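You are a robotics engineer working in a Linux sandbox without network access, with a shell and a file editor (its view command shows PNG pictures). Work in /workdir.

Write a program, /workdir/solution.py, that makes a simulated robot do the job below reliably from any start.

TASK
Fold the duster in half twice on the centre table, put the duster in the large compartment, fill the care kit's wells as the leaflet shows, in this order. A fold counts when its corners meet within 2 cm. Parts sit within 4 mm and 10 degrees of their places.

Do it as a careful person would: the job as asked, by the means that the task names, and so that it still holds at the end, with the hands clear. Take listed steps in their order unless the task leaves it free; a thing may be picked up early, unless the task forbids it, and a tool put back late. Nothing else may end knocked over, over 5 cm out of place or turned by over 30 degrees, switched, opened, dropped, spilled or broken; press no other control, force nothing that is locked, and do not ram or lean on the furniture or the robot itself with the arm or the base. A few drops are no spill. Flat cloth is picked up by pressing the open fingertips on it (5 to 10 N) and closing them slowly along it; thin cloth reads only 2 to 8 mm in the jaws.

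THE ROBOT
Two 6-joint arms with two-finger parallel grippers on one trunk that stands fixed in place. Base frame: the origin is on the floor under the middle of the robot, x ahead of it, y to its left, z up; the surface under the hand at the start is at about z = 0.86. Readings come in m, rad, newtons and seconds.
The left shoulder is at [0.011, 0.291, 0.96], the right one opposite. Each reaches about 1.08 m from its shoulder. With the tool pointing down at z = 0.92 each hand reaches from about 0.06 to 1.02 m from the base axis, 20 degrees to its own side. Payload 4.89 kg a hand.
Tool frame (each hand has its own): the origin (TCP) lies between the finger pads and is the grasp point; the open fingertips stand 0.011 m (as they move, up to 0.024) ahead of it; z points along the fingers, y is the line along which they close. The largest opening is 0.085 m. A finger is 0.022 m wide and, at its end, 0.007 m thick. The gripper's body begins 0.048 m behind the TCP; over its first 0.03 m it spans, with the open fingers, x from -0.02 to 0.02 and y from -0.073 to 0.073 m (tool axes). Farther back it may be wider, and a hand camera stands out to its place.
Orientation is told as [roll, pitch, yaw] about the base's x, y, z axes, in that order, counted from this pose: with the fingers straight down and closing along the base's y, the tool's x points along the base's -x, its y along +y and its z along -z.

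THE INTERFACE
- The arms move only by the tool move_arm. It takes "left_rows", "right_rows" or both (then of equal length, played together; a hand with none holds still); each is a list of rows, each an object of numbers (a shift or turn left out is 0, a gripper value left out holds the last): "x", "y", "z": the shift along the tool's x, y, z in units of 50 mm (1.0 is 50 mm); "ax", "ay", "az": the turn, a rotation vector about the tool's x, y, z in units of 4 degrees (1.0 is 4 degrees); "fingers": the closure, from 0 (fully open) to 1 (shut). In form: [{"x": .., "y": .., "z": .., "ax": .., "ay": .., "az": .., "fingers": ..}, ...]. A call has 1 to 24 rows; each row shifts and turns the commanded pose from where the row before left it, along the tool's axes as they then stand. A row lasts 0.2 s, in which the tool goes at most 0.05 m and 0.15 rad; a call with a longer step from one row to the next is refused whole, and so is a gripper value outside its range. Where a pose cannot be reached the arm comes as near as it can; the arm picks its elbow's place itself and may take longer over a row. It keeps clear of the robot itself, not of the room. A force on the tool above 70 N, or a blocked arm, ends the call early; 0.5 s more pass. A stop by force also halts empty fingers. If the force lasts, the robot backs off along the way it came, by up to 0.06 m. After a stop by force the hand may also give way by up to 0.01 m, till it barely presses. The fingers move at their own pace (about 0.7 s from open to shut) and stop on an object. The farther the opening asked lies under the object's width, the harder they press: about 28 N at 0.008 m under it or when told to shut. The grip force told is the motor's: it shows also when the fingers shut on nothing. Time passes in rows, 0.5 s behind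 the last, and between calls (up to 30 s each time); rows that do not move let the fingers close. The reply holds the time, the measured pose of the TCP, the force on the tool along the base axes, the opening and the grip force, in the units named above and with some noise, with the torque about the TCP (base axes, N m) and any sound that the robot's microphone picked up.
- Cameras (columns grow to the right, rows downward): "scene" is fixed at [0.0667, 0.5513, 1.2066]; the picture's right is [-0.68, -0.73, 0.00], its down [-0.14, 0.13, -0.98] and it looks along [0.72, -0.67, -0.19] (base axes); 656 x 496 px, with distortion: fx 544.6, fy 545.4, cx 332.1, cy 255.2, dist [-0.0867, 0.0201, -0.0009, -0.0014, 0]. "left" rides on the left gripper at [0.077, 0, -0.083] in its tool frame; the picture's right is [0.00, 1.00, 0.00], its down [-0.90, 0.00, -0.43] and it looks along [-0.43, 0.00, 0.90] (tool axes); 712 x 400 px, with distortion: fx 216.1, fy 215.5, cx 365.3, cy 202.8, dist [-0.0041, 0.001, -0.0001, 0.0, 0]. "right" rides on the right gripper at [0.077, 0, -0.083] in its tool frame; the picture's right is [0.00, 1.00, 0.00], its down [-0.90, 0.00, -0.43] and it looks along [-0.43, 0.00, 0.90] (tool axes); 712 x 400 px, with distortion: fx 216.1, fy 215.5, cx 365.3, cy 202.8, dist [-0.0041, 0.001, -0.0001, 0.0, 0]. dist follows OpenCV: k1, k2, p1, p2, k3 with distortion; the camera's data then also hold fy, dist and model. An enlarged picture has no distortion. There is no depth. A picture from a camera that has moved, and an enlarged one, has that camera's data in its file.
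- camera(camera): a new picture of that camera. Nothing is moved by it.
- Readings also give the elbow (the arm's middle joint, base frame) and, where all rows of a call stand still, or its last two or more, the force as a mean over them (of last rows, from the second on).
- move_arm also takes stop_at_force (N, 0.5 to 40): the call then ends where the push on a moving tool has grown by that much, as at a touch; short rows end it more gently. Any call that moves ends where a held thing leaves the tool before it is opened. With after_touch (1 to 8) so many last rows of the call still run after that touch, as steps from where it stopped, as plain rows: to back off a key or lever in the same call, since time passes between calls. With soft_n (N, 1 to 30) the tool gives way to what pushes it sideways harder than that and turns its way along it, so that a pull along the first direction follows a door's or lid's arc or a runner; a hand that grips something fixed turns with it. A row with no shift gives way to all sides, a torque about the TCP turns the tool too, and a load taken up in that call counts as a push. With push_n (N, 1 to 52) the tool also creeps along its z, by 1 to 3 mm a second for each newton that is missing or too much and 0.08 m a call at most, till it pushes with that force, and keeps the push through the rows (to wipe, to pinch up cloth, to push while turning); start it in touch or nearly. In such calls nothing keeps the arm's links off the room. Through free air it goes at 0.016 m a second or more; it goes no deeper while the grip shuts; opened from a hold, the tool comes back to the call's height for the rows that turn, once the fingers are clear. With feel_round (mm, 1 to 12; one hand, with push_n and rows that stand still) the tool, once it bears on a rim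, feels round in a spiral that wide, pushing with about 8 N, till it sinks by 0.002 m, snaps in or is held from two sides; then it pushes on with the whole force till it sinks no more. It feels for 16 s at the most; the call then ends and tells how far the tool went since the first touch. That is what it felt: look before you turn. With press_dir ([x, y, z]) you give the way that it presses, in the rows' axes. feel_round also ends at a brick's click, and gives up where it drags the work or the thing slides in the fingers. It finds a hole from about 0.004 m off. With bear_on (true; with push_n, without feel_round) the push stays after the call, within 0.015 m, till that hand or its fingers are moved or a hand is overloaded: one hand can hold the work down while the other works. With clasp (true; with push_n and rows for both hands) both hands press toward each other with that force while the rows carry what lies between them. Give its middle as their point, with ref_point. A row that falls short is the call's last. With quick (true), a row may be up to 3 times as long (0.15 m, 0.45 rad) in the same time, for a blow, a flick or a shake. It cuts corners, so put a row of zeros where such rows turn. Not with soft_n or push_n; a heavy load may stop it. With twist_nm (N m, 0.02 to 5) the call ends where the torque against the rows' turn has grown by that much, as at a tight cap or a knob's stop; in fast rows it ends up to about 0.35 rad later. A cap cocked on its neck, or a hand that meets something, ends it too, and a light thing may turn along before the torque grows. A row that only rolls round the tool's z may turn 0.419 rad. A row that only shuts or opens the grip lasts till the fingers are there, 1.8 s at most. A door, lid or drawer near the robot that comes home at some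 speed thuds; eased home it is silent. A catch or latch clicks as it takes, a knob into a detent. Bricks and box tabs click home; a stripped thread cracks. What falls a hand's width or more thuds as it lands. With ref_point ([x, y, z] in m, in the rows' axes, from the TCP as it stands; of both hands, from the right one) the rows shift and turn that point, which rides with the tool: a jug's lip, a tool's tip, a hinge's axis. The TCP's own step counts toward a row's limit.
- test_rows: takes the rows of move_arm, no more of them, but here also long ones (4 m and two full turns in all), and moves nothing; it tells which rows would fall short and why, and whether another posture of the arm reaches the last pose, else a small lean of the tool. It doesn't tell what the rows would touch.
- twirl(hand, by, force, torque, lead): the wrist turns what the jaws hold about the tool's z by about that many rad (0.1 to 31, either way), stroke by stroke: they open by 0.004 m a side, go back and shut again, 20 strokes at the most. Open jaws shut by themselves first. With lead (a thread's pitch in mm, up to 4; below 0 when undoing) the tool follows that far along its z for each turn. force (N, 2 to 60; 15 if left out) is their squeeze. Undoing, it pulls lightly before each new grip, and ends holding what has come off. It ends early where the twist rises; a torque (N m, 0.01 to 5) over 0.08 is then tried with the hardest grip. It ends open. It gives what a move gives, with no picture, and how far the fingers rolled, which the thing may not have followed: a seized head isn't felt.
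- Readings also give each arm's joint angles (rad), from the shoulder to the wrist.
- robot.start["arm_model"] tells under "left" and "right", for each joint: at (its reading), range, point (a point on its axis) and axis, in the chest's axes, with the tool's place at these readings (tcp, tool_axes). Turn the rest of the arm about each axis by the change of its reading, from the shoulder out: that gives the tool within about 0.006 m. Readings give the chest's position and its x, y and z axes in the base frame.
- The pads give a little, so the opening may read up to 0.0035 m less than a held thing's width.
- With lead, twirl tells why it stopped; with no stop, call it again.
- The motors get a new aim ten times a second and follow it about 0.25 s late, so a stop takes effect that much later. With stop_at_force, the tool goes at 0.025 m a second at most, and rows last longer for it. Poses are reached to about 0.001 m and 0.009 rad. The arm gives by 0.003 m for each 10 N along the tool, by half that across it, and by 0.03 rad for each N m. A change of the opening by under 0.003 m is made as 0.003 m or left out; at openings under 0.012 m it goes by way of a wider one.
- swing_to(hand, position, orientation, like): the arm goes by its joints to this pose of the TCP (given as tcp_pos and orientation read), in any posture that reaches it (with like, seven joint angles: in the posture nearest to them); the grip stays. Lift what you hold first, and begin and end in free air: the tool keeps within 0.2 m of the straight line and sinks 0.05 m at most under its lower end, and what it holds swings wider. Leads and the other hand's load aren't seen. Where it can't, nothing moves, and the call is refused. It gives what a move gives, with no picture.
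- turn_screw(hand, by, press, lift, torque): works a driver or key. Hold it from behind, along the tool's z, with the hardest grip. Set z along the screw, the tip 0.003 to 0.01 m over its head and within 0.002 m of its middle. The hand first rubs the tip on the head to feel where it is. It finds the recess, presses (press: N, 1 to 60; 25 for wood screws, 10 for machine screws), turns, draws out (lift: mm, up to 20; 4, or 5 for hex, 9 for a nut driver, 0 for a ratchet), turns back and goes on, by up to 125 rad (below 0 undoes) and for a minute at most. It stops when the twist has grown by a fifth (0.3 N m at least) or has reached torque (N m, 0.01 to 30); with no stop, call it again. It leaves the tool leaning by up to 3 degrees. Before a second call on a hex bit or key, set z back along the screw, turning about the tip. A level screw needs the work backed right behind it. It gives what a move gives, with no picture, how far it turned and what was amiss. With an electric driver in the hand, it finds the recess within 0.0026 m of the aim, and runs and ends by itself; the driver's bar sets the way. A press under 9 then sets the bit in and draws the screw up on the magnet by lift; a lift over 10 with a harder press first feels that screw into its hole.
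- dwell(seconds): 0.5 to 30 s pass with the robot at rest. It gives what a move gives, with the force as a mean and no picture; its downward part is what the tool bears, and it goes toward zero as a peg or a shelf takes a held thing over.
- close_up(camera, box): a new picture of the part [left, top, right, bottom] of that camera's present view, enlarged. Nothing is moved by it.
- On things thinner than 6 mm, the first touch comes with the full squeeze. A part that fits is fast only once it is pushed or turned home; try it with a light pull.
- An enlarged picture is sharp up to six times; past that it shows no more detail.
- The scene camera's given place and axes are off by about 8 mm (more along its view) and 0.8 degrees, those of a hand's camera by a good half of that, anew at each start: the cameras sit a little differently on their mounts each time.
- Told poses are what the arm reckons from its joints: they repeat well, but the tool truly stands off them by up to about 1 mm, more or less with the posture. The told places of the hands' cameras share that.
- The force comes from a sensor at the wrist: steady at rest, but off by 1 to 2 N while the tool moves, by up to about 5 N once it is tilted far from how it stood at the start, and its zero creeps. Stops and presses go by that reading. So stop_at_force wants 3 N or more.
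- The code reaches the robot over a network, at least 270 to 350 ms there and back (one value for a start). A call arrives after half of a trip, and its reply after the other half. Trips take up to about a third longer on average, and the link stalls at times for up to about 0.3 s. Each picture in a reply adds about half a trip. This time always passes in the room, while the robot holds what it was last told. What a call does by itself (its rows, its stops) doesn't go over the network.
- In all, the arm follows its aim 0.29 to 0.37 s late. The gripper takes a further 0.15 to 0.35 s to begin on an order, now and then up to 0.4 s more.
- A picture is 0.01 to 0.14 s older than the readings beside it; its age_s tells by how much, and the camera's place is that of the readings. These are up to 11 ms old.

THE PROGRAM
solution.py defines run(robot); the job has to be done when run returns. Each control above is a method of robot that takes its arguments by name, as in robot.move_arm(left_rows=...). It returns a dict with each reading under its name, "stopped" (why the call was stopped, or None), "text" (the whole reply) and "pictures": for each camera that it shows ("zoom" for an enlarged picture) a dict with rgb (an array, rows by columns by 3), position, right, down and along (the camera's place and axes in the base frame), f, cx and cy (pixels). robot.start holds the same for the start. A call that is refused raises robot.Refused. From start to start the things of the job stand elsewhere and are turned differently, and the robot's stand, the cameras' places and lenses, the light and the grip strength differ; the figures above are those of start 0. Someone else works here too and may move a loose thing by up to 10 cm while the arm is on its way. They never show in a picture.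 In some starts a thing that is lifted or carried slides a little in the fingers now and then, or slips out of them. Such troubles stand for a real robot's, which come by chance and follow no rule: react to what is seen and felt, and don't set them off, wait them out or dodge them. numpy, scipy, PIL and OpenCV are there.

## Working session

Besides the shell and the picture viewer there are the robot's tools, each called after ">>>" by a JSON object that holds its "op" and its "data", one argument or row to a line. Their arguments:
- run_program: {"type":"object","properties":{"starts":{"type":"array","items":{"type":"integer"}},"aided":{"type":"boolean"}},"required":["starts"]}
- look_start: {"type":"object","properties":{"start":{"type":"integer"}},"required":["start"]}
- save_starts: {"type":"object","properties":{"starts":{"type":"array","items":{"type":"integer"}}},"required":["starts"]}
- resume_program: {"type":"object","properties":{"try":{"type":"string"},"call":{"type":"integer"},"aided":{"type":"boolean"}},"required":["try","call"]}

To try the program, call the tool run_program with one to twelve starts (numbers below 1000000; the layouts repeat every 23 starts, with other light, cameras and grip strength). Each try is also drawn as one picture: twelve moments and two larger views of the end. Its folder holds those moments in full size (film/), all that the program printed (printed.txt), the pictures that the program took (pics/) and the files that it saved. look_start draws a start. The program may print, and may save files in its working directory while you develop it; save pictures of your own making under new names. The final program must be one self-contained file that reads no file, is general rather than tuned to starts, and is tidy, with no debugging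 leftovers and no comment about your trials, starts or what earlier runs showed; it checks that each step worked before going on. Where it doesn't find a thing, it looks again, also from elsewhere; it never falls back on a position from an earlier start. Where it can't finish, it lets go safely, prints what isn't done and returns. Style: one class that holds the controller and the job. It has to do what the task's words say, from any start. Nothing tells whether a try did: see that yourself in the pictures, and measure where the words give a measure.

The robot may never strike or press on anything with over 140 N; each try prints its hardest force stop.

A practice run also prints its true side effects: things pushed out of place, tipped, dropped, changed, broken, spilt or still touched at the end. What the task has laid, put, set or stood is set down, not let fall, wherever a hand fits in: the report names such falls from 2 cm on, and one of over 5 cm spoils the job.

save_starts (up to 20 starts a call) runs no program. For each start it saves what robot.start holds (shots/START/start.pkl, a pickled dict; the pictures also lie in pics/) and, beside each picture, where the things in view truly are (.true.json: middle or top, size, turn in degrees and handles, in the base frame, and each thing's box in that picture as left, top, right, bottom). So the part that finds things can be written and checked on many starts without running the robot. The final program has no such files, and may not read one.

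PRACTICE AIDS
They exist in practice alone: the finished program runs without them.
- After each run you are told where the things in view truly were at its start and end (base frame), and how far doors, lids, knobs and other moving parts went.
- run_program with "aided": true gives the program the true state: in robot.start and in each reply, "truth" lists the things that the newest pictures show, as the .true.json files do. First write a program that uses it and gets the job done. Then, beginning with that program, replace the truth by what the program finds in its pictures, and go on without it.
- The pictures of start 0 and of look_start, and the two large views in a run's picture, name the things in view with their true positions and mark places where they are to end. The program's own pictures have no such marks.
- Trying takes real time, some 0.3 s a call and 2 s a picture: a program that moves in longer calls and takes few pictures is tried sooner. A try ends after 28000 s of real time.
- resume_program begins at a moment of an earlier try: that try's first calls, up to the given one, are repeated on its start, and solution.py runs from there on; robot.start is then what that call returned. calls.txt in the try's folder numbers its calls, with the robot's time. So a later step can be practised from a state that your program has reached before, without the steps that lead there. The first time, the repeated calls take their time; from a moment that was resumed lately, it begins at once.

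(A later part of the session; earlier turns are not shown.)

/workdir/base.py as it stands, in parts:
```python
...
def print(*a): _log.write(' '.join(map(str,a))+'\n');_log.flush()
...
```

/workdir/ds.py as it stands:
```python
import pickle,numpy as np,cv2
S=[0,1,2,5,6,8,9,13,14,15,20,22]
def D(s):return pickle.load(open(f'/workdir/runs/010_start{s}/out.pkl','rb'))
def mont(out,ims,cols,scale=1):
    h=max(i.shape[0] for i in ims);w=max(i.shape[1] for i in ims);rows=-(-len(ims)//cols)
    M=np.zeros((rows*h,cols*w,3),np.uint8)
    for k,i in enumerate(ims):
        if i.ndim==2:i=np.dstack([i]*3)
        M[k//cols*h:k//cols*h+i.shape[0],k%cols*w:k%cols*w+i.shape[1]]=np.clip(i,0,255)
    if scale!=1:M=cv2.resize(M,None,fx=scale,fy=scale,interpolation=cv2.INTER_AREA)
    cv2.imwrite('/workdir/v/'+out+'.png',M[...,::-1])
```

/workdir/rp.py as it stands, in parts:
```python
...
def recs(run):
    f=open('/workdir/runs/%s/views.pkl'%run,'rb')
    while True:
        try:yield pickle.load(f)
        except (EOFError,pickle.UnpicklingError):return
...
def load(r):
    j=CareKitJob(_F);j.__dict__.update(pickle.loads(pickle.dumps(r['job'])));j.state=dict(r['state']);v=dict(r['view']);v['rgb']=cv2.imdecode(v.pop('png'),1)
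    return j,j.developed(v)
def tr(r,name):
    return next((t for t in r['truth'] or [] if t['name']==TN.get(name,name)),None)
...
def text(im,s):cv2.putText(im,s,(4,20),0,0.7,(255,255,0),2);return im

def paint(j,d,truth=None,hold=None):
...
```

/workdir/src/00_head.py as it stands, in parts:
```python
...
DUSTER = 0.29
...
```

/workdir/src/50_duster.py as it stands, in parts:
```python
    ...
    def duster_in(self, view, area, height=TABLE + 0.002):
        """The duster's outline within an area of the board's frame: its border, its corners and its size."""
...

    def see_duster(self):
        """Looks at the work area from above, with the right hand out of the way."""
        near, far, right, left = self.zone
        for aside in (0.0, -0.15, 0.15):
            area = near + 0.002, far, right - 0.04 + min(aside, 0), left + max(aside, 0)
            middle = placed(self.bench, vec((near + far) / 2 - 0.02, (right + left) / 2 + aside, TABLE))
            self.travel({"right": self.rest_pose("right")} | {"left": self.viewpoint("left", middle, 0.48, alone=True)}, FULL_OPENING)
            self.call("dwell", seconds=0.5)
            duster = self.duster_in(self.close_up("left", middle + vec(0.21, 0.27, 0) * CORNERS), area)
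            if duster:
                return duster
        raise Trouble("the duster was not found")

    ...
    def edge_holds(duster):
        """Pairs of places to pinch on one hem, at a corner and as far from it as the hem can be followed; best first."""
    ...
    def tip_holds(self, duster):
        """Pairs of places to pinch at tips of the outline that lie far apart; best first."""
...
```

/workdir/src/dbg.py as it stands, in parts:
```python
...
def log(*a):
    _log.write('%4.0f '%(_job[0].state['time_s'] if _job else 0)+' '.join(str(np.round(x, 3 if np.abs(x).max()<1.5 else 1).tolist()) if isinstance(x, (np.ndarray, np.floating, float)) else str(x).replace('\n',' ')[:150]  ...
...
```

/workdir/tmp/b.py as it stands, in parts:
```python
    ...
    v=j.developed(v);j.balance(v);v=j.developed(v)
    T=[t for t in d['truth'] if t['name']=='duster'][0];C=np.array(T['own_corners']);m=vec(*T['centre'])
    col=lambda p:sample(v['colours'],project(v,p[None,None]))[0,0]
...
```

>>> {"op": "run_program", "data": {
  "starts": [3,4,5,7,10,11,16,17,18,19,21,0],
  "aided": true
}}

```text
start 3: the program ran to its end; ended at 499 s after 200 calls; force stops 0; side effects: ck duster is still touched; picture: runs/015_start3/film.png
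truly, at the start (base frame, m): duster middle [0.721, 0.187, 0.88], its own corners [[0.745, 0.075, 0.861], [0.758, 0.176, 0.861], [0.703, 0.295, 0.861], [0.69, 0.108, 0.866]], 20% lying open; centre table top [1.015, 0.1, 0.86], turned 90.0 degrees; large compartment top [0.779, -0.161, 0.875], turned -90.0 degrees; polish bottle middle [0.634, -0.091, 0.92], turned -128.0 degrees; fret oil bottle middle [0.583, -0.156, 0.901], turned -32.0 degrees; dusting brush middle [0.648, -0.257, 0.906], turned 173.0 degrees; guitar slide middle [0.689, -0.01, 0.899], turned 139.0 degrees; bridge pin tube middle [0.615, -0.371, 0.895], turned -116.0 degrees; lube stick middle [0.71, -0.454, 0.883], turned -13.0 degrees; pick tin middle [0.628, -0.308, 0.887], turned 108.0 degrees; wax pot middle [0.556, -0.406, 0.875], turned -93.0 degrees; packing work board middle [0.745, -0.22, 0.865], turned -90.0 degrees; care kit case middle [0.779, -0.22, 0.883], turned -90.0 degrees
truly, at the end (base frame, m): duster middle [0.809, 0.131, 0.876], its own corners [[0.839, 0.149, 0.861], [0.861, 0.014, 0.861], [0.697, 0.055, 0.861], [0.661, 0.184, 0.866]], 40% lying open; centre table top [1.015, 0.1, 0.86], turned 90.0 degrees; large compartment top [0.779, -0.161, 0.875], turned -90.0 degrees; polish bottle middle [0.634, -0.091, 0.92], turned -128.0 degrees; fret oil bottle middle [0.583, -0.156, 0.901], turned -32.0 degrees; dusting brush middle [0.648, -0.257, 0.906], turned 173.0 degrees; guitar slide middle [0.647, -0.186, 0.899], turned 129.0 degrees; bridge pin tube middle [0.615, -0.371, 0.895], turned -116.0 degrees; lube stick middle [0.71, -0.454, 0.883], turned -13.0 degrees; pick tin middle [0.628, -0.308, 0.887], turned 108.0 degrees; wax pot middle [0.556, -0.406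, 0.875], turned -93.0 degrees; care kit leaflet middle [1.164, 0.072, 0.993], turned -90.0 degrees; packing work board middle [0.745, -0.22, 0.865], turned -90.0 degrees; guitar lead middle [1.122, -0.127, 0.876]; care kit case middle [0.779, -0.22, 0.883], turned -90.0 degrees; guitar high e string middle [1.247, -0.085, 0.921], slid to -0.0 (shut 0.0, open 0.004)
truly, parts that move: gummed tape dispenser lever turns from 0 (shut) to 40 (open) degrees: -0 at the start, -0 to -0 on the way, -0 at the end; guitar high e string slides from 0 (shut) to 4 (open) mm: -0 at the start, -0 to -0 on the way, -0 at the end

start 4: the program ran to its end; ended at 306 s after 142 calls; force stops 0; side effects: none; picture: runs/015_start4/film.png
truly, at the start (base frame, m): duster middle [0.703, 0.336, 0.882], its own corners [[0.735, 0.224, 0.861], [0.737, 0.336, 0.861], [0.687, 0.45, 0.861], [0.682, 0.276, 0.877]], 18% lying open; centre table top [1.015, 0.2, 0.86], turned 90.0 degrees; large compartment top [0.779, -0.061, 0.875], turned -90.0 degrees; polish bottle middle [0.618, -0.189, 0.92], turned 168.0 degrees; fret oil bottle middle [0.642, 0.043, 0.911], turned -139.0 degrees; dusting brush middle [0.633, -0.039, 0.906], turned -90.0 degrees; guitar slide middle [0.633, -0.093, 0.899], turned -90.0 degrees; bridge pin tube middle [0.584, -0.041, 0.885], turned -100.0 degrees; lube stick middle [0.586, -0.137, 0.883], turned -4.0 degrees; pick tin middle [0.603, -0.332, 0.887], turned -68.0 degrees; wax pot middle [0.643, -0.138, 0.888], turned -98.0 degrees; care kit case middle [0.779, -0.12, 0.883], turned -90.0 degrees; packing work board middle [0.745, -0.12, 0.865], turned -90.0 degrees
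truly, at the end (base frame, m): duster middle [0.74, 0.353, 0.871], its own corners [[0.611, 0.324, 0.861], [0.629, 0.424, 0.868], [0.913, 0.402, 0.872], [0.677, 0.35, 0.875]], 35% lying open; centre table top [1.015, 0.2, 0.86], turned 90.0 degrees; large compartment top [0.779, -0.061, 0.875], turned -90.0 degrees; polish bottle middle [0.618, -0.189, 0.92], turned 168.0 degrees; fret oil bottle middle [0.644, -0.265, 0.911], turned -159.0 degrees; dusting brush middle [0.633, -0.039, 0.906], turned -90.0 degrees; guitar slide middle [0.633, -0.093, 0.899], turned -90.0 degrees; bridge pin tube middle [0.584, -0.041, 0.885], turned -100.0 degrees; lube stick middle [0.586, -0.137, 0.883], turned -4.0 degrees; wax pot middle [0.643, -0.138, 0.888], turned -98.0 degrees; gummed tape dispenser middle [0.828, 0.76, 0.951], turned -180.0 degrees; gummed tape dispenser lever middle [0.891, 0.692, 1.072], turned to -0.0 degrees (shut 0.0, open 40.0); guitar g tuning peg middle [1.214, 0.385, 0.898], turned to 0.0 degrees (shut -360.0, open 360.0); care kit leaflet middle [1.164, 0.172, 0.993], turned -90.0 degrees; guitar b tuning peg middle [1.214, 0.433, 0.898], turned to 0.0 degrees (shut -360.0, open 360.0); guitar high e tuning peg middle [1.214, 0.481, 0.898], turned to 0.0 degrees (shut -360.0, open 360.0)
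truly, parts that move: gummed tape dispenser lever turns from 0 (shut) to 40 (open) degrees: -0 at the start, -0 to -0 on the way, -0 at the end; guitar high e tuning peg turns from -360 (shut) to 360 (open) degrees: 0 at the start, 0 to 0 on the way, 0 at the end; guitar b tuning peg turns from -360 (shut) to 360 (open) degrees: 0 at the start, 0 to 0 on the way, 0 at the end; guitar g tuning peg turns from -360 (shut) to 360 (open) degrees: 0 at the start, 0 to 0 on the way, 0 at the end

start 5: the program ran to its end; ended at 524 s after 177 calls; force stops 0; side effects: ck duster is still touched; picture: runs/015_start5/film.png
truly, at the start (base frame, m): duster middle [0.758, 0.214, 0.881], its own corners [[0.78, 0.102, 0.861], [0.782, 0.223, 0.861], [0.742, 0.324, 0.861], [0.747, 0.164, 0.88]], 17% lying open; centre table top [1.015, 0.1, 0.86], turned 90.0 degrees; large compartment top [0.779, -0.161, 0.875], turned -90.0 degrees; polish bottle middle [0.686, -0.009, 0.92], turned -47.0 degrees; fret oil bottle middle [0.602, -0.101, 0.911], turned -40.0 degrees; dusting brush middle [0.645, -0.146, 0.906], turned -169.0 degrees; guitar slide middle [0.605, -0.189, 0.899], turned -22.0 degrees; bridge pin tube middle [0.568, -0.272, 0.871], turned -90.0 degrees; lube stick middle [0.69, -0.411, 0.893], turned 40.0 degrees; pick tin middle [0.633, -0.353, 0.887], turned -90.0 degrees; wax pot middle [0.636, -0.48, 0.875], turned -4.0 degrees; packing work board middle [0.745, -0.22, 0.865], turned -90.0 degrees; care kit case middle [0.779, -0.22, 0.883], turned -90.0 degrees
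truly, at the end (base frame, m): duster middle [0.805, 0.167, 0.868], its own corners [[0.82, 0.058, 0.867], [0.739, 0.041, 0.861], [0.687, 0.286, 0.861], [0.883, 0.33, 0.894]], 70% lying open; centre table top [1.015, 0.1, 0.86], turned 90.0 degrees; large compartment top [0.779, -0.161, 0.875], turned -90.0 degrees; polish bottle middle [0.726, -0.486, 0.91], turned -88.0 degrees; fret oil bottle middle [0.602, -0.101, 0.911], turned -40.0 degrees; dusting brush middle [0.645, -0.146, 0.906], turned -169.0 degrees; guitar slide middle [0.605, -0.189, 0.899], turned -22.0 degrees; bridge pin tube middle [0.568, -0.272, 0.871], turned -90.0 degrees; lube stick middle [0.69, -0.411, 0.893], turned 40.0 degrees; pick tin middle [0.633, -0.353, 0.887], turned -90.0 degrees; wax pot middle [0.636, -0.48, 0.875], turned -4.0 degrees; gummed tape dispenser middle [0.828, 0.66, 0.951], turned -180.0 degrees; care kit leaflet middle [1.164, 0.072, 0.993], turned -90.0 degrees; guitar lead middle [1.122, -0.127, 0.876]; packing work board middle [0.745, -0.22, 0.865], turned -90.0 degrees; care kit case middle [0.779, -0.22, 0.883], turned -90.0 degrees
truly, parts that move: gummed tape dispenser lever turns from 0 (shut) to 40 (open) degrees: -0 at the start, -0 to -0 on the way, -0 at the end

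start 7: the program ran to its end; ended at 174 s after 82 calls; force stops 0; side effects: none; picture: runs/015_start7/film.png
truly, at the start (base frame, m): duster middle [0.884, 0.284, 0.883], its own corners [[0.87, 0.176, 0.861], [0.928, 0.256, 0.861], [0.911, 0.379, 0.861], [0.819, 0.235, 0.861]], 18% lying open; centre table top [1.115, 0.15, 0.86], turned 90.0 degrees; large compartment top [0.879, -0.111, 0.875], turned -90.0 degrees; polish bottle middle [0.733, 0.026, 0.92], turned -90.0 degrees; fret oil bottle middle [0.681, -0.196, 0.901], turned -124.0 degrees; dusting brush middle [0.711, -0.076, 0.906], turned 20.0 degrees; guitar slide middle [0.729, -0.309, 0.899], turned 88.0 degrees; bridge pin tube middle [0.719, -0.034, 0.895], turned 0.0 degrees; lube stick middle [0.775, -0.382, 0.893], turned 38.0 degrees; pick tin middle [0.733, -0.26, 0.887], turned -114.0 degrees; wax pot middle [0.679, -0.363, 0.875], turned -92.0 degrees
truly, at the end (base frame, m): duster middle [0.942, 0.291, 0.866], its own corners [[0.926, 0.077, 0.866], [0.84, 0.285, 0.864], [0.973, 0.491, 0.868], [0.879, 0.326, 0.862]], 39% lying open; centre table top [1.115, 0.15, 0.86], turned 90.0 degrees; large compartment top [0.879, -0.111, 0.875], turned -90.0 degrees; polish bottle middle [0.733, -0.149, 0.92], turned -89.0 degrees; fret oil bottle middle [0.681, -0.196, 0.901], turned -124.0 degrees; dusting brush middle [0.711, -0.076, 0.906], turned 20.0 degrees; guitar slide middle [0.729, -0.309, 0.899], turned 88.0 degrees; bridge pin tube middle [0.719, -0.034, 0.895], turned 0.0 degrees; lube stick middle [0.775, -0.382, 0.893], turned 38.0 degrees; pick tin middle [0.733, -0.26, 0.887], turned -114.0 degrees; wax pot middle [0.679, -0.363, 0.875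], turned -92.0 degrees; gummed tape dispenser lever middle [0.991, 0.642, 1.072], turned to -0.0 degrees (shut 0.0, open 40.0)
truly, parts that move: gummed tape dispenser lever turns from 0 (shut) to 40 (open) degrees: -0 at the start, -0 to -0 on the way, -0 at the end

start 10: the program ran to its end; ended at 525 s after 211 calls; force stops 0; side effects: ck duster is still touched; picture: runs/015_start10/film.png
truly, at the start (base frame, m): duster middle [0.768, 0.151, 0.88], its own corners [[0.771, 0.037, 0.861], [0.812, 0.13, 0.861], [0.779, 0.263, 0.861], [0.719, 0.065, 0.87]], 23% lying open; centre table top [1.015, 0.0, 0.86], turned 90.0 degrees; large compartment top [0.779, -0.261, 0.875], turned -90.0 degrees; polish bottle middle [0.65, -0.117, 0.92], turned 81.0 degrees; fret oil bottle middle [0.618, -0.353, 0.911], turned 161.0 degrees; dusting brush middle [0.633, -0.239, 0.906], turned -90.0 degrees; guitar slide middle [0.729, -0.122, 0.899], turned -103.0 degrees; bridge pin tube middle [0.585, -0.266, 0.885], turned 97.0 degrees; lube stick middle [0.602, -0.426, 0.893], turned 23.0 degrees; pick tin middle [0.707, -0.53, 0.887], turned 145.0 degrees; wax pot middle [0.636, -0.577, 0.875], turned 6.0 degrees; packing work board middle [0.745, -0.32, 0.865], turned -90.0 degrees; care kit case middle [0.779, -0.32, 0.883], turned -90.0 degrees
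truly, at the end (base frame, m): duster middle [0.721, -0.255, 1.007], its own corners [[0.742, -0.181, 0.935], [0.711, -0.2, 0.967], [0.719, -0.191, 0.942], [0.734, -0.183, 0.938]], 7% lying open; centre table top [1.015, 0.0, 0.86], turned 90.0 degrees; large compartment top [0.779, -0.261, 0.875], turned -90.0 degrees; polish bottle middle [0.644, -0.3, 0.92], turned 72.0 degrees; fret oil bottle middle [0.618, -0.353, 0.911], turned 161.0 degrees; dusting brush middle [0.633, -0.239, 0.906], turned -90.0 degrees; guitar slide middle [0.632, -0.491, 0.899], turned -132.0 degrees; bridge pin tube middle [0.585, -0.266, 0.885], turned 97.0 degrees; lube stick middle [0.602, -0.426, 0.893], turned 23.0 degrees; pick tin middle [0.707, -0.53, 0.887], turned 145.0 degrees; wax pot middle [0.636, -0.577, 0.875], turned 6.0 degrees; care kit case middle [0.779, -0.32, 0.883], turned -90.0 degrees; packing work board middle [0.745, -0.32, 0.865], turned -90.0 degrees
truly, parts that move: gummed tape dispenser lever turns from 0 (shut) to 40 (open) degrees: -0 at the start, -0 to -0 on the way, -0 at the end; guitar high e tuning peg turns from -360 (shut) to 360 (open) degrees: 0 at the start, 0 to 0 on the way, 0 at the end; guitar high e string slides from 0 (shut) to 4 (open) mm: -0 at the start, -0 to -0 on the way, -0 at the end

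start 11: the program ran to its end; ended at 302 s after 138 calls; force stops 0; side effects: ck duster is still touched; picture: runs/015_start11/film.png
truly, at the start (base frame, m): duster middle [0.774, 0.129, 0.88], its own corners [[0.857, 0.042, 0.861], [0.834, 0.152, 0.861], [0.751, 0.226, 0.861], [0.748, 0.028, 0.875]], 24% lying open; centre table top [1.065, 0.0, 0.86], turned 90.0 degrees; large compartment top [0.829, -0.261, 0.875], turned -90.0 degrees; polish bottle middle [0.756, -0.116, 0.92], turned 59.0 degrees; fret oil bottle middle [0.653, -0.127, 0.911], turned 9.0 degrees; dusting brush middle [0.688, -0.175, 0.906], turned -85.0 degrees; guitar slide middle [0.648, -0.28, 0.899], turned 91.0 degrees; bridge pin tube middle [0.687, -0.334, 0.895], turned 147.0 degrees; lube stick middle [0.759, -0.517, 0.893], turned -149.0 degrees; pick tin middle [0.677, -0.48, 0.887], turned -171.0 degrees; wax pot middle [0.696, -0.541, 0.888], turned 132.0 degrees; packing work board middle [0.795, -0.32, 0.865], turned -90.0 degrees; care kit case middle [0.829, -0.32, 0.883], turned -90.0 degrees
truly, at the end (base frame, m): duster middle [0.807, 0.083, 0.88], its own corners [[0.939, -0.055, 0.866], [0.678, 0.056, 0.863], [0.66, 0.157, 0.932], [0.904, 0.173, 0.936]], 65% lying open; centre table top [1.065, 0.0, 0.86], turned 90.0 degrees; large compartment top [0.829, -0.261, 0.875], turned -90.0 degrees; polish bottle middle [0.689, -0.406, 0.92], turned 39.0 degrees; fret oil bottle middle [0.693, -0.237, 0.911], turned -11.0 degrees; dusting brush middle [0.688, -0.175, 0.906], turned -85.0 degrees; guitar slide middle [0.648, -0.28, 0.899], turned 91.0 degrees; bridge pin tube middle [0.687, -0.334, 0.895], turned 147.0 degrees; lube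 stick middle [0.759, -0.517, 0.893], turned -149.0 degrees; pick tin middle [0.677, -0.48, 0.887], turned -171.0 degrees; wax pot middle [0.696, -0.541, 0.888], turned 132.0 degrees; gummed tape dispenser middle [0.878, 0.56, 0.951], turned -180.0 degrees; care kit leaflet middle [1.214, -0.028, 0.993], turned -90.0 degrees; guitar g tuning peg middle [1.264, 0.185, 0.898], turned to 0.0 degrees (shut -360.0, open 360.0); water pot middle [0.795, 0.595, 0.915], turned 90.0 degrees
truly, parts that move: gummed tape dispenser lever turns from 0 (shut) to 40 (open) degrees: -0 at the start, -0 to -0 on the way, -0 at the end; guitar g tuning peg turns from -360 (shut) to 360 (open) degrees: 0 at the start, 0 to 0 on the way, 0 at the end

start 16: the program ran to its end; ended at 464 s after 210 calls; force stops 0; side effects: none; picture: runs/015_start16/film.png
truly, at the start (base frame, m): duster middle [0.778, 0.281, 0.881], its own corners [[0.826, 0.176, 0.861], [0.818, 0.289, 0.861], [0.737, 0.382, 0.861], [0.752, 0.192, 0.861]], 20% lying open; centre table top [1.065, 0.2, 0.86], turned 90.0 degrees; large compartment top [0.829, -0.061, 0.875], turned -90.0 degrees; polish bottle middle [0.751, 0.087, 0.92], turned -71.0 degrees; fret oil bottle middle [0.649, -0.26, 0.911], turned -75.0 degrees; dusting brush middle [0.655, -0.318, 0.906], turned 55.0 degrees; guitar slide middle [0.655, -0.048, 0.899], turned -151.0 degrees; bridge pin tube middle [0.635, 0.049, 0.885], turned 69.0 degrees; lube stick middle [0.636, -0.154, 0.883], turned -159.0 degrees; pick tin middle [0.633, -0.204, 0.882], turned 81.0 degrees; wax pot middle [0.738, -0.336, 0.888], turned 171.0 degrees; packing work board middle [0.795, -0.12, 0.865], turned -90.0 degrees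; care kit case middle [0.829, -0.12, 0.883], turned -90.0 degrees
truly, at the end (base frame, m): duster middle [0.823, 0.251, 0.867], its own corners [[0.741, 0.103, 0.861], [0.95, 0.13, 0.861], [0.959, 0.389, 0.861], [0.678, 0.386, 0.861]], 78% lying open; centre table top [1.065, 0.2, 0.86], turned 90.0 degrees; large compartment top [0.829, -0.061, 0.875], turned -90.0 degrees; polish bottle middle [0.693, -0.111, 0.92], turned -91.0 degrees; fret oil bottle middle [0.649, -0.26, 0.911], turned -75.0 degrees; dusting brush middle [0.655, -0.318, 0.906], turned 55.0 degrees; guitar slide middle [0.655, -0.048, 0.899], turned -151.0 degrees; bridge pin tube middle [0.817, -0.312, 0.895], turned 52.0 degrees; lube stick middle [0.636, -0.154, 0.883], turned -159.0 degrees; pick tin middle [0.633, -0.204, 0.882], turned 81.0 degrees; wax pot middle [0.738, -0.336, 0.888], turned 171.0 degrees; gummed tape dispenser middle [0.878, 0.76, 0.951], turned -180.0 degrees; guitar g tuning peg middle [1.264, 0.385, 0.898], turned to 0.0 degrees (shut -360.0, open 360.0); care kit leaflet middle [1.214, 0.172, 0.993], turned -90.0 degrees; guitar high e tuning peg middle [1.264, 0.481, 0.898], turned to 0.0 degrees (shut -360.0, open 360.0); gummed tape dispenser lever middle [0.941, 0.692, 1.072], turned to -0.0 degrees (shut 0.0, open 40.0)
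truly, parts that move: gummed tape dispenser lever turns from 0 (shut) to 40 (open) degrees: -0 at the start, -0 to -0 on the way, -0 at the end; guitar g tuning peg turns from -360 (shut) to 360 (open) degrees: 0 at the start, 0 to 0 on the way, 0 at the end; guitar high e tuning peg turns from -360 (shut) to 360 (open) degrees: 0 at the start, 0 to 0 on the way, 0 at the end

start 17: the program ran to its end; ended at 521 s after 199 calls; force stops 0; side effects: none; picture: runs/015_start17/film.png
truly, at the start (base frame, m): duster middle [0.701, 0.211, 0.881], its own corners [[0.729, 0.1, 0.861], [0.75, 0.205, 0.861], [0.69, 0.314, 0.861], [0.686, 0.153, 0.861]], 20% lying open; centre table top [1.015, 0.1, 0.86], turned 90.0 degrees; large compartment top [0.779, -0.161, 0.875], turned -90.0 degrees; polish bottle middle [0.648, -0.016, 0.92], turned 94.0 degrees; fret oil bottle middle [0.715, -0.005, 0.911], turned 65.0 degrees; dusting brush middle [0.641, -0.124, 0.906], turned -7.0 degrees; guitar slide middle [0.636, -0.184, 0.899], turned -131.0 degrees; bridge pin tube middle [0.69, -0.435, 0.895], turned 3.0 degrees; lube stick middle [0.645, -0.077, 0.893], turned -120.0 degrees; pick tin middle [0.632, -0.324, 0.887], turned 124.0 degrees; wax pot middle [0.553, -0.245, 0.875], turned 79.0 degrees; packing work board middle [0.745, -0.22, 0.865], turned -90.0 degrees; care kit case middle [0.779, -0.22, 0.883], turned -90.0 degrees
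truly, at the end (base frame, m): duster middle [0.843, 0.176, 0.863], its own corners [[0.771, 0.317, 0.864], [0.809, 0.035, 0.863], [0.766, 0.033, 0.865], [0.797, 0.311, 0.868]], 51% lying open; centre table top [1.015, 0.1, 0.86], turned 90.0 degrees; large compartment top [0.779, -0.161, 0.875], turned -90.0 degrees; polish bottle middle [0.619, -0.485, 0.91], turned 53.0 degrees; fret oil bottle middle [0.645, -0.246, 0.911], turned 45.0 degrees; dusting brush middle [0.641, -0.124, 0.906], turned -7.0 degrees; guitar slide middle [0.636, -0.184, 0.899], turned -131.0 degrees; bridge pin tube middle [0.69, -0.435, 0.895], turned 3.0 degrees; lube stick middle [0.645, -0.077, 0.893], turned -120.0 degrees; pick tin middle [0.632, -0.324, 0.887], turned 124.0 degrees; wax pot middle [0.553, -0.245, 0.875], turned 79.0 degrees; care kit leaflet middle [1.164, 0.072, 0.993], turned -90.0 degrees; guitar lead middle [1.122, -0.127, 0.876]; gummed tape dispenser middle [0.828, 0.66, 0.951], turned -180.0 degrees; packing work board middle [0.745, -0.22, 0.865], turned -90.0 degrees; care kit case middle [0.779, -0.22, 0.883], turned -90.0 degrees
truly, parts that move: gummed tape dispenser lever turns from 0 (shut) to 40 (open) degrees: -0 at the start, -0 to -0 on the way, -0 at the end; guitar high e string slides from 0 (shut) to 4 (open) mm: -0 at the start, -0 to -0 on the way, -0 at the end

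start 18: the program ran to its end; ended at 323 s after 132 calls; force stops 0; side effects: ck duster is still touched; picture: runs/015_start18/film.png
truly, at the start (base frame, m): duster middle [0.732, 0.224, 0.883], its own corners [[0.788, 0.129, 0.861], [0.77, 0.244, 0.861], [0.697, 0.314, 0.861], [0.736, 0.16, 0.867]], 19% lying open; centre table top [1.015, 0.1, 0.86], turned 90.0 degrees; large compartment top [0.779, -0.161, 0.875], turned -90.0 degrees; polish bottle middle [0.637, -0.004, 0.92], turned -62.0 degrees; fret oil bottle middle [0.633, -0.084, 0.911], turned -90.0 degrees; dusting brush middle [0.707, -0.414, 0.906], turned -119.0 degrees; guitar slide middle [0.613, -0.169, 0.899], turned -104.0 degrees; bridge pin tube middle [0.616, -0.281, 0.895], turned -81.0 degrees; lube stick middle [0.707, -0.022, 0.893], turned 15.0 degrees; pick tin middle [0.633, -0.353, 0.887], turned -90.0 degrees; wax pot middle [0.606, -0.403, 0.888], turned 177.0 degrees; packing work board middle [0.745, -0.22, 0.865], turned -90.0 degrees
truly, at the end (base frame, m): duster middle [0.765, 0.166, 0.889], its own corners [[0.705, 0.033, 0.867], [0.921, 0.099, 0.861], [0.782, 0.255, 0.957], [0.627, 0.227, 0.957]], 61% lying open; large compartment top [0.779, -0.161, 0.875], turned -90.0 degrees; polish bottle middle [0.631, -0.485, 0.91], turned -102.0 degrees; fret oil bottle middle [0.633, -0.084, 0.911], turned -90.0 degrees; dusting brush middle [0.707, -0.414, 0.906], turned -120.0 degrees; guitar slide middle [0.613, -0.169, 0.899], turned -104.0 degrees; bridge pin tube middle [0.616, -0.281, 0.895], turned -81.0 degrees; lube stick middle [0.645, -0.222, 0.893], turned 6.0 degrees; pick tin middle [0.633, -0.353, 0.887], turned -90.0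 degrees; wax pot middle [0.606, -0.403, 0.888], turned 177.0 degrees; gummed tape dispenser middle [0.828, 0.66, 0.951], turned -180.0 degrees; care kit leaflet middle [1.164, 0.072, 0.993], turned -90.0 degrees; guitar g tuning peg middle [1.214, 0.285, 0.898], turned to 0.0 degrees (shut -360.0, open 360.0); guitar b tuning peg middle [1.214, 0.333, 0.898], turned to 0.0 degrees (shut -360.0, open 360.0); water pot middle [0.745, 0.695, 0.915], turned 90.0 degrees
truly, parts that move: gummed tape dispenser lever turns from 0 (shut) to 40 (open) degrees: -0 at the start, -0 to -0 on the way, -0 at the end; guitar g tuning peg turns from -360 (shut) to 360 (open) degrees: 0 at the start, 0 to 0 on the way, 0 at the end; guitar b tuning peg turns from -360 (shut) to 360 (open) degrees: 0 at the start, 0 to 0 on the way, 0 at the end

start 19: the program ran to its end; ended at 481 s after 203 calls; force stops 0; side effects: none; picture: runs/015_start19/film.png
truly, at the start (base frame, m): duster middle [0.786, 0.226, 0.881], its own corners [[0.79, 0.109, 0.861], [0.829, 0.205, 0.861], [0.794, 0.331, 0.861], [0.755, 0.161, 0.878]], 22% lying open; centre table top [1.115, 0.1, 0.86], turned 90.0 degrees; large compartment top [0.879, -0.161, 0.875], turned -90.0 degrees; polish bottle middle [0.733, -0.024, 0.92], turned -90.0 degrees; fret oil bottle middle [0.723, -0.071, 0.911], turned 88.0 degrees; dusting brush middle [0.81, -0.012, 0.906], turned -137.0 degrees; guitar slide middle [0.721, -0.306, 0.899], turned 98.0 degrees; bridge pin tube middle [0.749, -0.204, 0.895], turned -9.0 degrees; lube stick middle [0.687, -0.421, 0.883], turned -115.0 degrees; pick tin middle [0.816, -0.436, 0.887], turned 132.0 degrees; wax pot middle [0.726, -0.482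, 0.875], turned 176.0 degrees; packing work board middle [0.845, -0.22, 0.865], turned -90.0 degrees; care kit case middle [0.879, -0.22, 0.883], turned -90.0 degrees
truly, at the end (base frame, m): duster middle [0.857, -0.162, 0.889], its own corners [[0.831, -0.139, 0.881], [0.8, -0.109, 0.876], [0.869, -0.106, 0.876], [0.833, -0.137, 0.876]], 24% lying open; centre table top [1.115, 0.1, 0.86], turned 90.0 degrees; large compartment top [0.879, -0.161, 0.875], turned -90.0 degrees; polish bottle middle [0.732, -0.136, 0.92], turned -110.0 degrees; fret oil bottle middle [0.723, -0.071, 0.911], turned 88.0 degrees; dusting brush middle [0.744, -0.376, 0.906], turned -166.0 degrees; guitar slide middle [0.721, -0.306, 0.899], turned 98.0 degrees; bridge pin tube middle [0.749, -0.204, 0.895], turned -9.0 degrees; lube stick middle [0.687, -0.421, 0.883], turned -115.0 degrees; pick tin middle [0.816, -0.436, 0.887], turned 132.0 degrees; wax pot middle [0.726, -0.482, 0.875], turned 176.0 degrees; care kit case middle [0.879, -0.22, 0.883], turned -90.0 degrees; packing work board middle [0.845, -0.22, 0.865], turned -90.0 degrees; guitar lead middle [1.222, -0.127, 0.876]
truly, parts that move: gummed tape dispenser lever turns from 0 (shut) to 40 (open) degrees: -0 at the start, -0 to -0 on the way, -0 at the end; guitar high e string slides from 0 (shut) to 4 (open) mm: -0 at the start, -0 to -0 on the way, -0 at the end

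start 21: the program ran to its end; ended at 525 s after 198 calls; force stops 0; side effects: none; picture: runs/015_start21/film.png
truly, at the start (base frame, m): duster middle [0.706, 0.252, 0.882], its own corners [[0.671, 0.142, 0.861], [0.744, 0.218, 0.861], [0.753, 0.353, 0.861], [0.657, 0.2, 0.861]], 18% lying open; centre table top [1.015, 0.1, 0.86], turned 90.0 degrees; large compartment top [0.779, -0.161, 0.875], turned -90.0 degrees; polish bottle middle [0.598, -0.014, 0.92], turned 68.0 degrees; fret oil bottle middle [0.714, -0.018, 0.911], turned -43.0 degrees; dusting brush middle [0.63, -0.083, 0.906], turned 53.0 degrees; guitar slide middle [0.598, -0.182, 0.899], turned -8.0 degrees; bridge pin tube middle [0.57, -0.293, 0.871], turned 90.0 degrees; lube stick middle [0.642, -0.34, 0.893], turned 75.0 degrees; pick tin middle [0.712, -0.432, 0.887], turned 6.0 degrees; wax pot middle [0.615, -0.435, 0.888], turned 83.0 degrees; packing work board middle [0.745, -0.22, 0.865], turned -90.0 degrees; care kit case middle [0.779, -0.22, 0.883], turned -90.0 degrees
truly, at the end (base frame, m): duster middle [0.892, 0.189, 0.875], its own corners [[0.964, 0.264, 0.868], [0.914, 0.19, 0.888], [0.905, 0.05, 0.877], [0.863, 0.047, 0.865]], 25% lying open; centre table top [1.015, 0.1, 0.86], turned 90.0 degrees; large compartment top [0.779, -0.161, 0.875], turned -90.0 degrees; polish bottle middle [0.634, -0.138, 0.92], turned 58.0 degrees; fret oil bottle middle [0.644, -0.246, 0.911], turned -63.0 degrees; dusting brush middle [0.63, -0.083, 0.906], turned 53.0 degrees; guitar slide middle [0.598, -0.182, 0.899], turned -8.0 degrees; bridge pin tube middle [0.57, -0.293, 0.871], turned 90.0 degrees; lube stick middle [0.642, -0.34, 0.893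], turned 75.0 degrees; pick tin middle [0.712, -0.432, 0.887], turned 6.0 degrees; wax pot middle [0.615, -0.435, 0.888], turned 83.0 degrees; care kit leaflet middle [1.164, 0.072, 0.993], turned -90.0 degrees; gummed tape dispenser middle [0.828, 0.66, 0.951], turned -180.0 degrees; guitar lead middle [1.122, -0.127, 0.876]; packing work board middle [0.745, -0.22, 0.865], turned -90.0 degrees; gummed tape dispenser lever middle [0.891, 0.592, 1.072], turned to -0.0 degrees (shut 0.0, open 40.0)
truly, parts that move: gummed tape dispenser lever turns from 0 (shut) to 40 (open) degrees: -0 at the start, -0 to -0 on the way, -0 at the end; guitar high e tuning peg turns from -360 (shut) to 360 (open) degrees: 0 at the start, 0 to 0 on the way, 0 at the end; guitar high e string slides from 0 (shut) to 4 (open) mm: -0 at the start, -0 to -0 on the way, -0 at the end

start 0: the program ran to its end; ended at 314 s after 142 calls; force stops 0; side effects: none; picture: runs/015_start0/film.png
truly, at the start (base frame, m): duster middle [0.785, 0.208, 0.88], its own corners [[0.81, 0.099, 0.861], [0.827, 0.204, 0.861], [0.791, 0.311, 0.861], [0.749, 0.122, 0.868]], 21% lying open; centre table top [1.015, 0.1, 0.86], turned 90.0 degrees; large compartment top [0.779, -0.161, 0.875], turned -90.0 degrees; polish bottle middle [0.607, -0.033, 0.92], turned 64.0 degrees; fret oil bottle middle [0.626, -0.224, 0.911], turned 81.0 degrees; dusting brush middle [0.584, -0.189, 0.896], turned 15.0 degrees; guitar slide middle [0.687, 0.051, 0.872], turned 0.0 degrees; bridge pin tube middle [0.629, -0.179, 0.895], turned 129.0 degrees; lube stick middle [0.574, -0.296, 0.869], turned 86.0 degrees; pick tin middle [0.633, -0.353, 0.887], turned -90.0 degrees; wax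 pot middle [0.606, -0.437, 0.888], turned -54.0 degrees; packing work board middle [0.745, -0.22, 0.865], turned -90.0 degrees; care kit case middle [0.779, -0.22, 0.883], turned -90.0 degrees
truly, at the end (base frame, m): duster middle [0.717, 0.314, 0.872], its own corners [[0.664, 0.318, 0.876], [0.884, 0.328, 0.861], [0.675, 0.368, 0.861], [0.533, 0.311, 0.852]], 47% lying open; centre table top [1.015, 0.1, 0.86], turned 90.0 degrees; large compartment top [0.779, -0.161, 0.875], turned -90.0 degrees; polish bottle middle [0.643, -0.125, 0.92], turned 64.0 degrees; fret oil bottle middle [0.626, -0.224, 0.911], turned 81.0 degrees; dusting brush middle [0.584, -0.189, 0.896], turned 15.0 degrees; bridge pin tube middle [0.629, -0.179, 0.895], turned 129.0 degrees; lube stick middle [0.574, -0.296, 0.869], turned 86.0 degrees; pick tin middle [0.633, -0.353, 0.887], turned -90.0 degrees; gummed tape dispenser middle [0.828, 0.66, 0.951], turned -180.0 degrees; guitar g tuning peg middle [1.214, 0.285, 0.898], turned to 0.0 degrees (shut -360.0, open 360.0); guitar b tuning peg middle [1.214, 0.333, 0.898], turned to 0.0 degrees (shut -360.0, open 360.0); guitar high e tuning peg middle [1.214, 0.381, 0.898], turned to 0.0 degrees (shut -360.0, open 360.0); care kit leaflet middle [1.164, 0.072, 0.993], turned -90.0 degrees; water pot middle [0.745, 0.695, 0.915], turned 90.0 degrees
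truly, parts that move: gummed tape dispenser lever turns from 0 (shut) to 40 (open) degrees: -0 at the start, -0 to -0 on the way, -0 at the end; guitar g tuning peg turns from -360 (shut) to 360 (open) degrees: 0 at the start, 0 to 0 on the way, 0 at the end; guitar high e string slides from 0 (shut) to 4 (open) mm: -0 at the start, -0 to -0 on the way, -0 at the end; guitar b tuning peg turns from -360 (shut) to 360 (open) degrees: 0 at the start, 0 to 0 on the way, 0 at the end; guitar high e tuning peg turns from -360 (shut) to 360 (open) degrees: 0 at the start, 0 to 0 on the way, 0 at the end
```

```bash
cd /workdir; cat > cl.py <<'E'
import sys,re,glob
# compact cloth log: cl.py run [starts] ; env K = keywords
import os
K=os.environ.get('K','SPREAD|FOLD|SEEN|STOW|TROUBLE|Error|Trouble|END').split('|')
for d in ([f'runs/{sys.argv[1]}_start{s}' for s in sys.argv[2:]] or sorted(glob.glob(f'runs/{sys.argv[1]}_*'))):
    print('==',d[5:])
    for l in open(d+'/log.txt'):
        if any(k in l for k in K):
            if 'SEEN' in l and not os.environ.get('FULL'):l=l.split('(')[0]
            print(l.rstrip()[:170])
E
for s in 0 3 4 5 7 10 11 16 17 18 19 21; do echo "$s: $(grep -E 'SEEN|SPREAD|FOLD|STOW' runs/015_start$s/log.txt | awk '/SEEN/{printf " [%s %s]",$3,$7} /SPREAD/{printf " %s %s %s",substr($3,1,1) substr($4,1,1),$9,$10} /FOLD/{printf " F%s",$3} /STOW/{printf " STOW"}') | $(tail -1 runs/015_start$s/log.txt | cut -c1-90)"; done; grep -hE 'zone|left mount' runs/015_start{0,7,11,16}/log.txt
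```

```text
0:  [0 0.21] tF c0:19 c2:26 [0 0.43] eF c3:113 c3:16 [0 0.39] tF c3:107 c1:20 [0 0.47] tF c3:42 c1:20 | <run_path>.Trouble: the arm was stopped: stopped in row 16 (left hand): the arm was blocke
3:  [0 0.2] tF c0:23 c2:21 [0 0.51] eF c3:16 c2:24 [0 0.96] F1 [1 0.5] F2 [0 0.5] eF c3:101 c1:121 [0 0.36] tF c2:19 c3:92 [0 0.34] eF c1:46 c3:51 [0 0.41] tF c3:19 c1:8 | <run_path>.Trouble: the arms were stopped: out of reach
4:  [0 0.18] tF c0:21 c2:20 [0 0.5] eF c1:17 c2:28 [0 0.35] eF c1:13 c2:25 | <run_path>.Trouble: the arm was stopped: out of reach
5:  [0 0.17] tF c0:24 c2:20 [0 0.37] tF c1:22 c2:17 [0 0.39] tF c0:47 c2:34 [0 0.41] tF c0:23 c2:38 [0 0.39] tF c0:25 c2:44 [0 0.39] tF c0:15 c3:12 [0 0.58] tF c0:82 c3:11 [0 0.71] eF c0:81 c3:17 [0 0.73] eF c0:76 c3:16 | RuntimeError: time limit
7:  [0 0.18] tF c0:22 c2:20 [0 0.39] eT c1:17 c2:20 | <run_path>.Trouble: the duster is out of the hands' reach
10:  [0 0.23] tF c0:22 c2:20 [0 0.47] eF c3:17 c2:14 [0 0.82] F1 [1 0.45] F2 [0 0.58] eF c2:70 c3:80 [0 0.87] F1 [1 0.51] F2 [2 0.25] STOW | RuntimeError: time limit
11:  [0 0.24] tF c0:23 c2:43 [0 0.34] eT c0:22 c3:16 [0 0.7] eF c2:18 c3:36 | <run_path>.Trouble: the arms were stopped: out of reach
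16:  [0 0.2] tF c0:22 c2:19 [0 0.52] eF c3:9 c2:21 [0 0.39] tF c1:21 c2:13 [0 0.78] F1 | <run_path>.Trouble: the arms were stopped: out of reach
17:  [0 0.2] tF c0:21 c2:22 [0 0.5] eF c0:36 c3:17 [0 0.94] eF c1:19 c2:18 [0 0.98] F1 [1 0.49] F2 [0 0.5] eF c1:97 c3:107 [0 0.51] eT c1:97 c3:106 [0 0.51] eF c1:99 c3:110 [0 0.52] eF c1:101 c3:111 [0 0.51] eF c1:98 c3:109 | RuntimeError: time limit
18:  [0 0.19] tF c0:21 c2:22 [0 0.5] eF c0:42 c3:17 [0 0.66] eF c1:8 c2:18 [0 0.73] eF c3:11 c2:19 | <run_path>.Trouble: the arms were stopped: out of reach
19:  [0 0.22] tF c0:21 c2:20 [0 0.34] tF c0:20 c3:21 [0 0.87] F1 [1 0.51] F2 [2 0.27] STOW |  480 END 0.24 (180,-143,21) (149,-113,16) (218,-110,16) (182,-141,16) | tips (222,-165,222
21:  [0 0.18] tF c0:22 c2:18 [0 0.37] eF c3:16 c2:86 [0 0.67] eT c0:16 c3:9 [0 0.97] F1 [1 0.49] F2 [0 0.45] eF c1:111 c1:78 [0 0.37] tF c3:18 c1:89 [0 0.36] eF c0:112 c1:113 [0 0.28] tF c3:22 c0:100 [0 0.25] tF c3:20 c0:85 | RuntimeError: time limit
  39 zone [-0.234, 0.202, 0.222, 0.692] [-0.075, 0.686, 0.86]
  54 left mount 0.962 [-0.4, 2.0, -5.5, -1.2, 0.5, -1.4] [-2.4, -0.1, 3.5]
  38 zone [-0.226, 0.204, 0.22, 0.686] [-0.065, 0.679, 0.86]
  55 left mount 0.953 [1.8, -4.5, -6.7, 2.4, 5.6, -8.2] [-2.5, -1.8, 16.3]
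  42 zone [-0.236, 0.2, 0.22, 0.698] [-0.072, 0.69, 0.86]
  59 left mount 0.981 [-0.7, 0.3, -5.8, -3.7, -4.9, -1.2] [-3.0, 2.0, 16.6]
  38 zone [-0.224, 0.204, 0.224, 0.7] [-0.076, 0.698, 0.86]
  54 left mount 0.938 [2.1, 0.8, 6.6, -9.0, -5.7, -3.4] [2.6, 1.1, -15.8]
```

```bash
cd /workdir; cat > cv.py <<'E'
# montage of the duster's plan views: cv.py run starts...
from rp import *
import os
ims=[];N=int(os.environ.get('N',6));K=int(os.environ.get('SKIP',0))
for s in sys.argv[2:]:
    row=[]
    for r in [r for r in recs(f'{sys.argv[1]}_start{s}') if r['by'][0]=='see_duster'][K:K+N]:
        j,v=load(r);near,far,right,left=j.zone
        d=j.duster_in(v,(near+.002,far,right-.04,left))
        if d is None:continue
        H=sorted((j.edge_holds(d) if d['area']>.33*DUSTER**2 else [])+j.tip_holds(d),key=lambda h:-h['worth'])
        t=tr(r,'duster');im=paint(j,d,t and t['own_corners'],H[0] if H else None)[:400,:470].copy()
        row.append(text(im,'%s t%d %.2f'%(s,r['t'],d['area']/DUSTER**2)))
    ims+=row+[np.zeros((9,9,3),np.uint8)]*(N-len(row))
mont('a',ims,N,float(os.environ.get('SC',0.62)))
E
python3 cv.py 015 0 3 4 5 18 21
```

```text
(no output)
```

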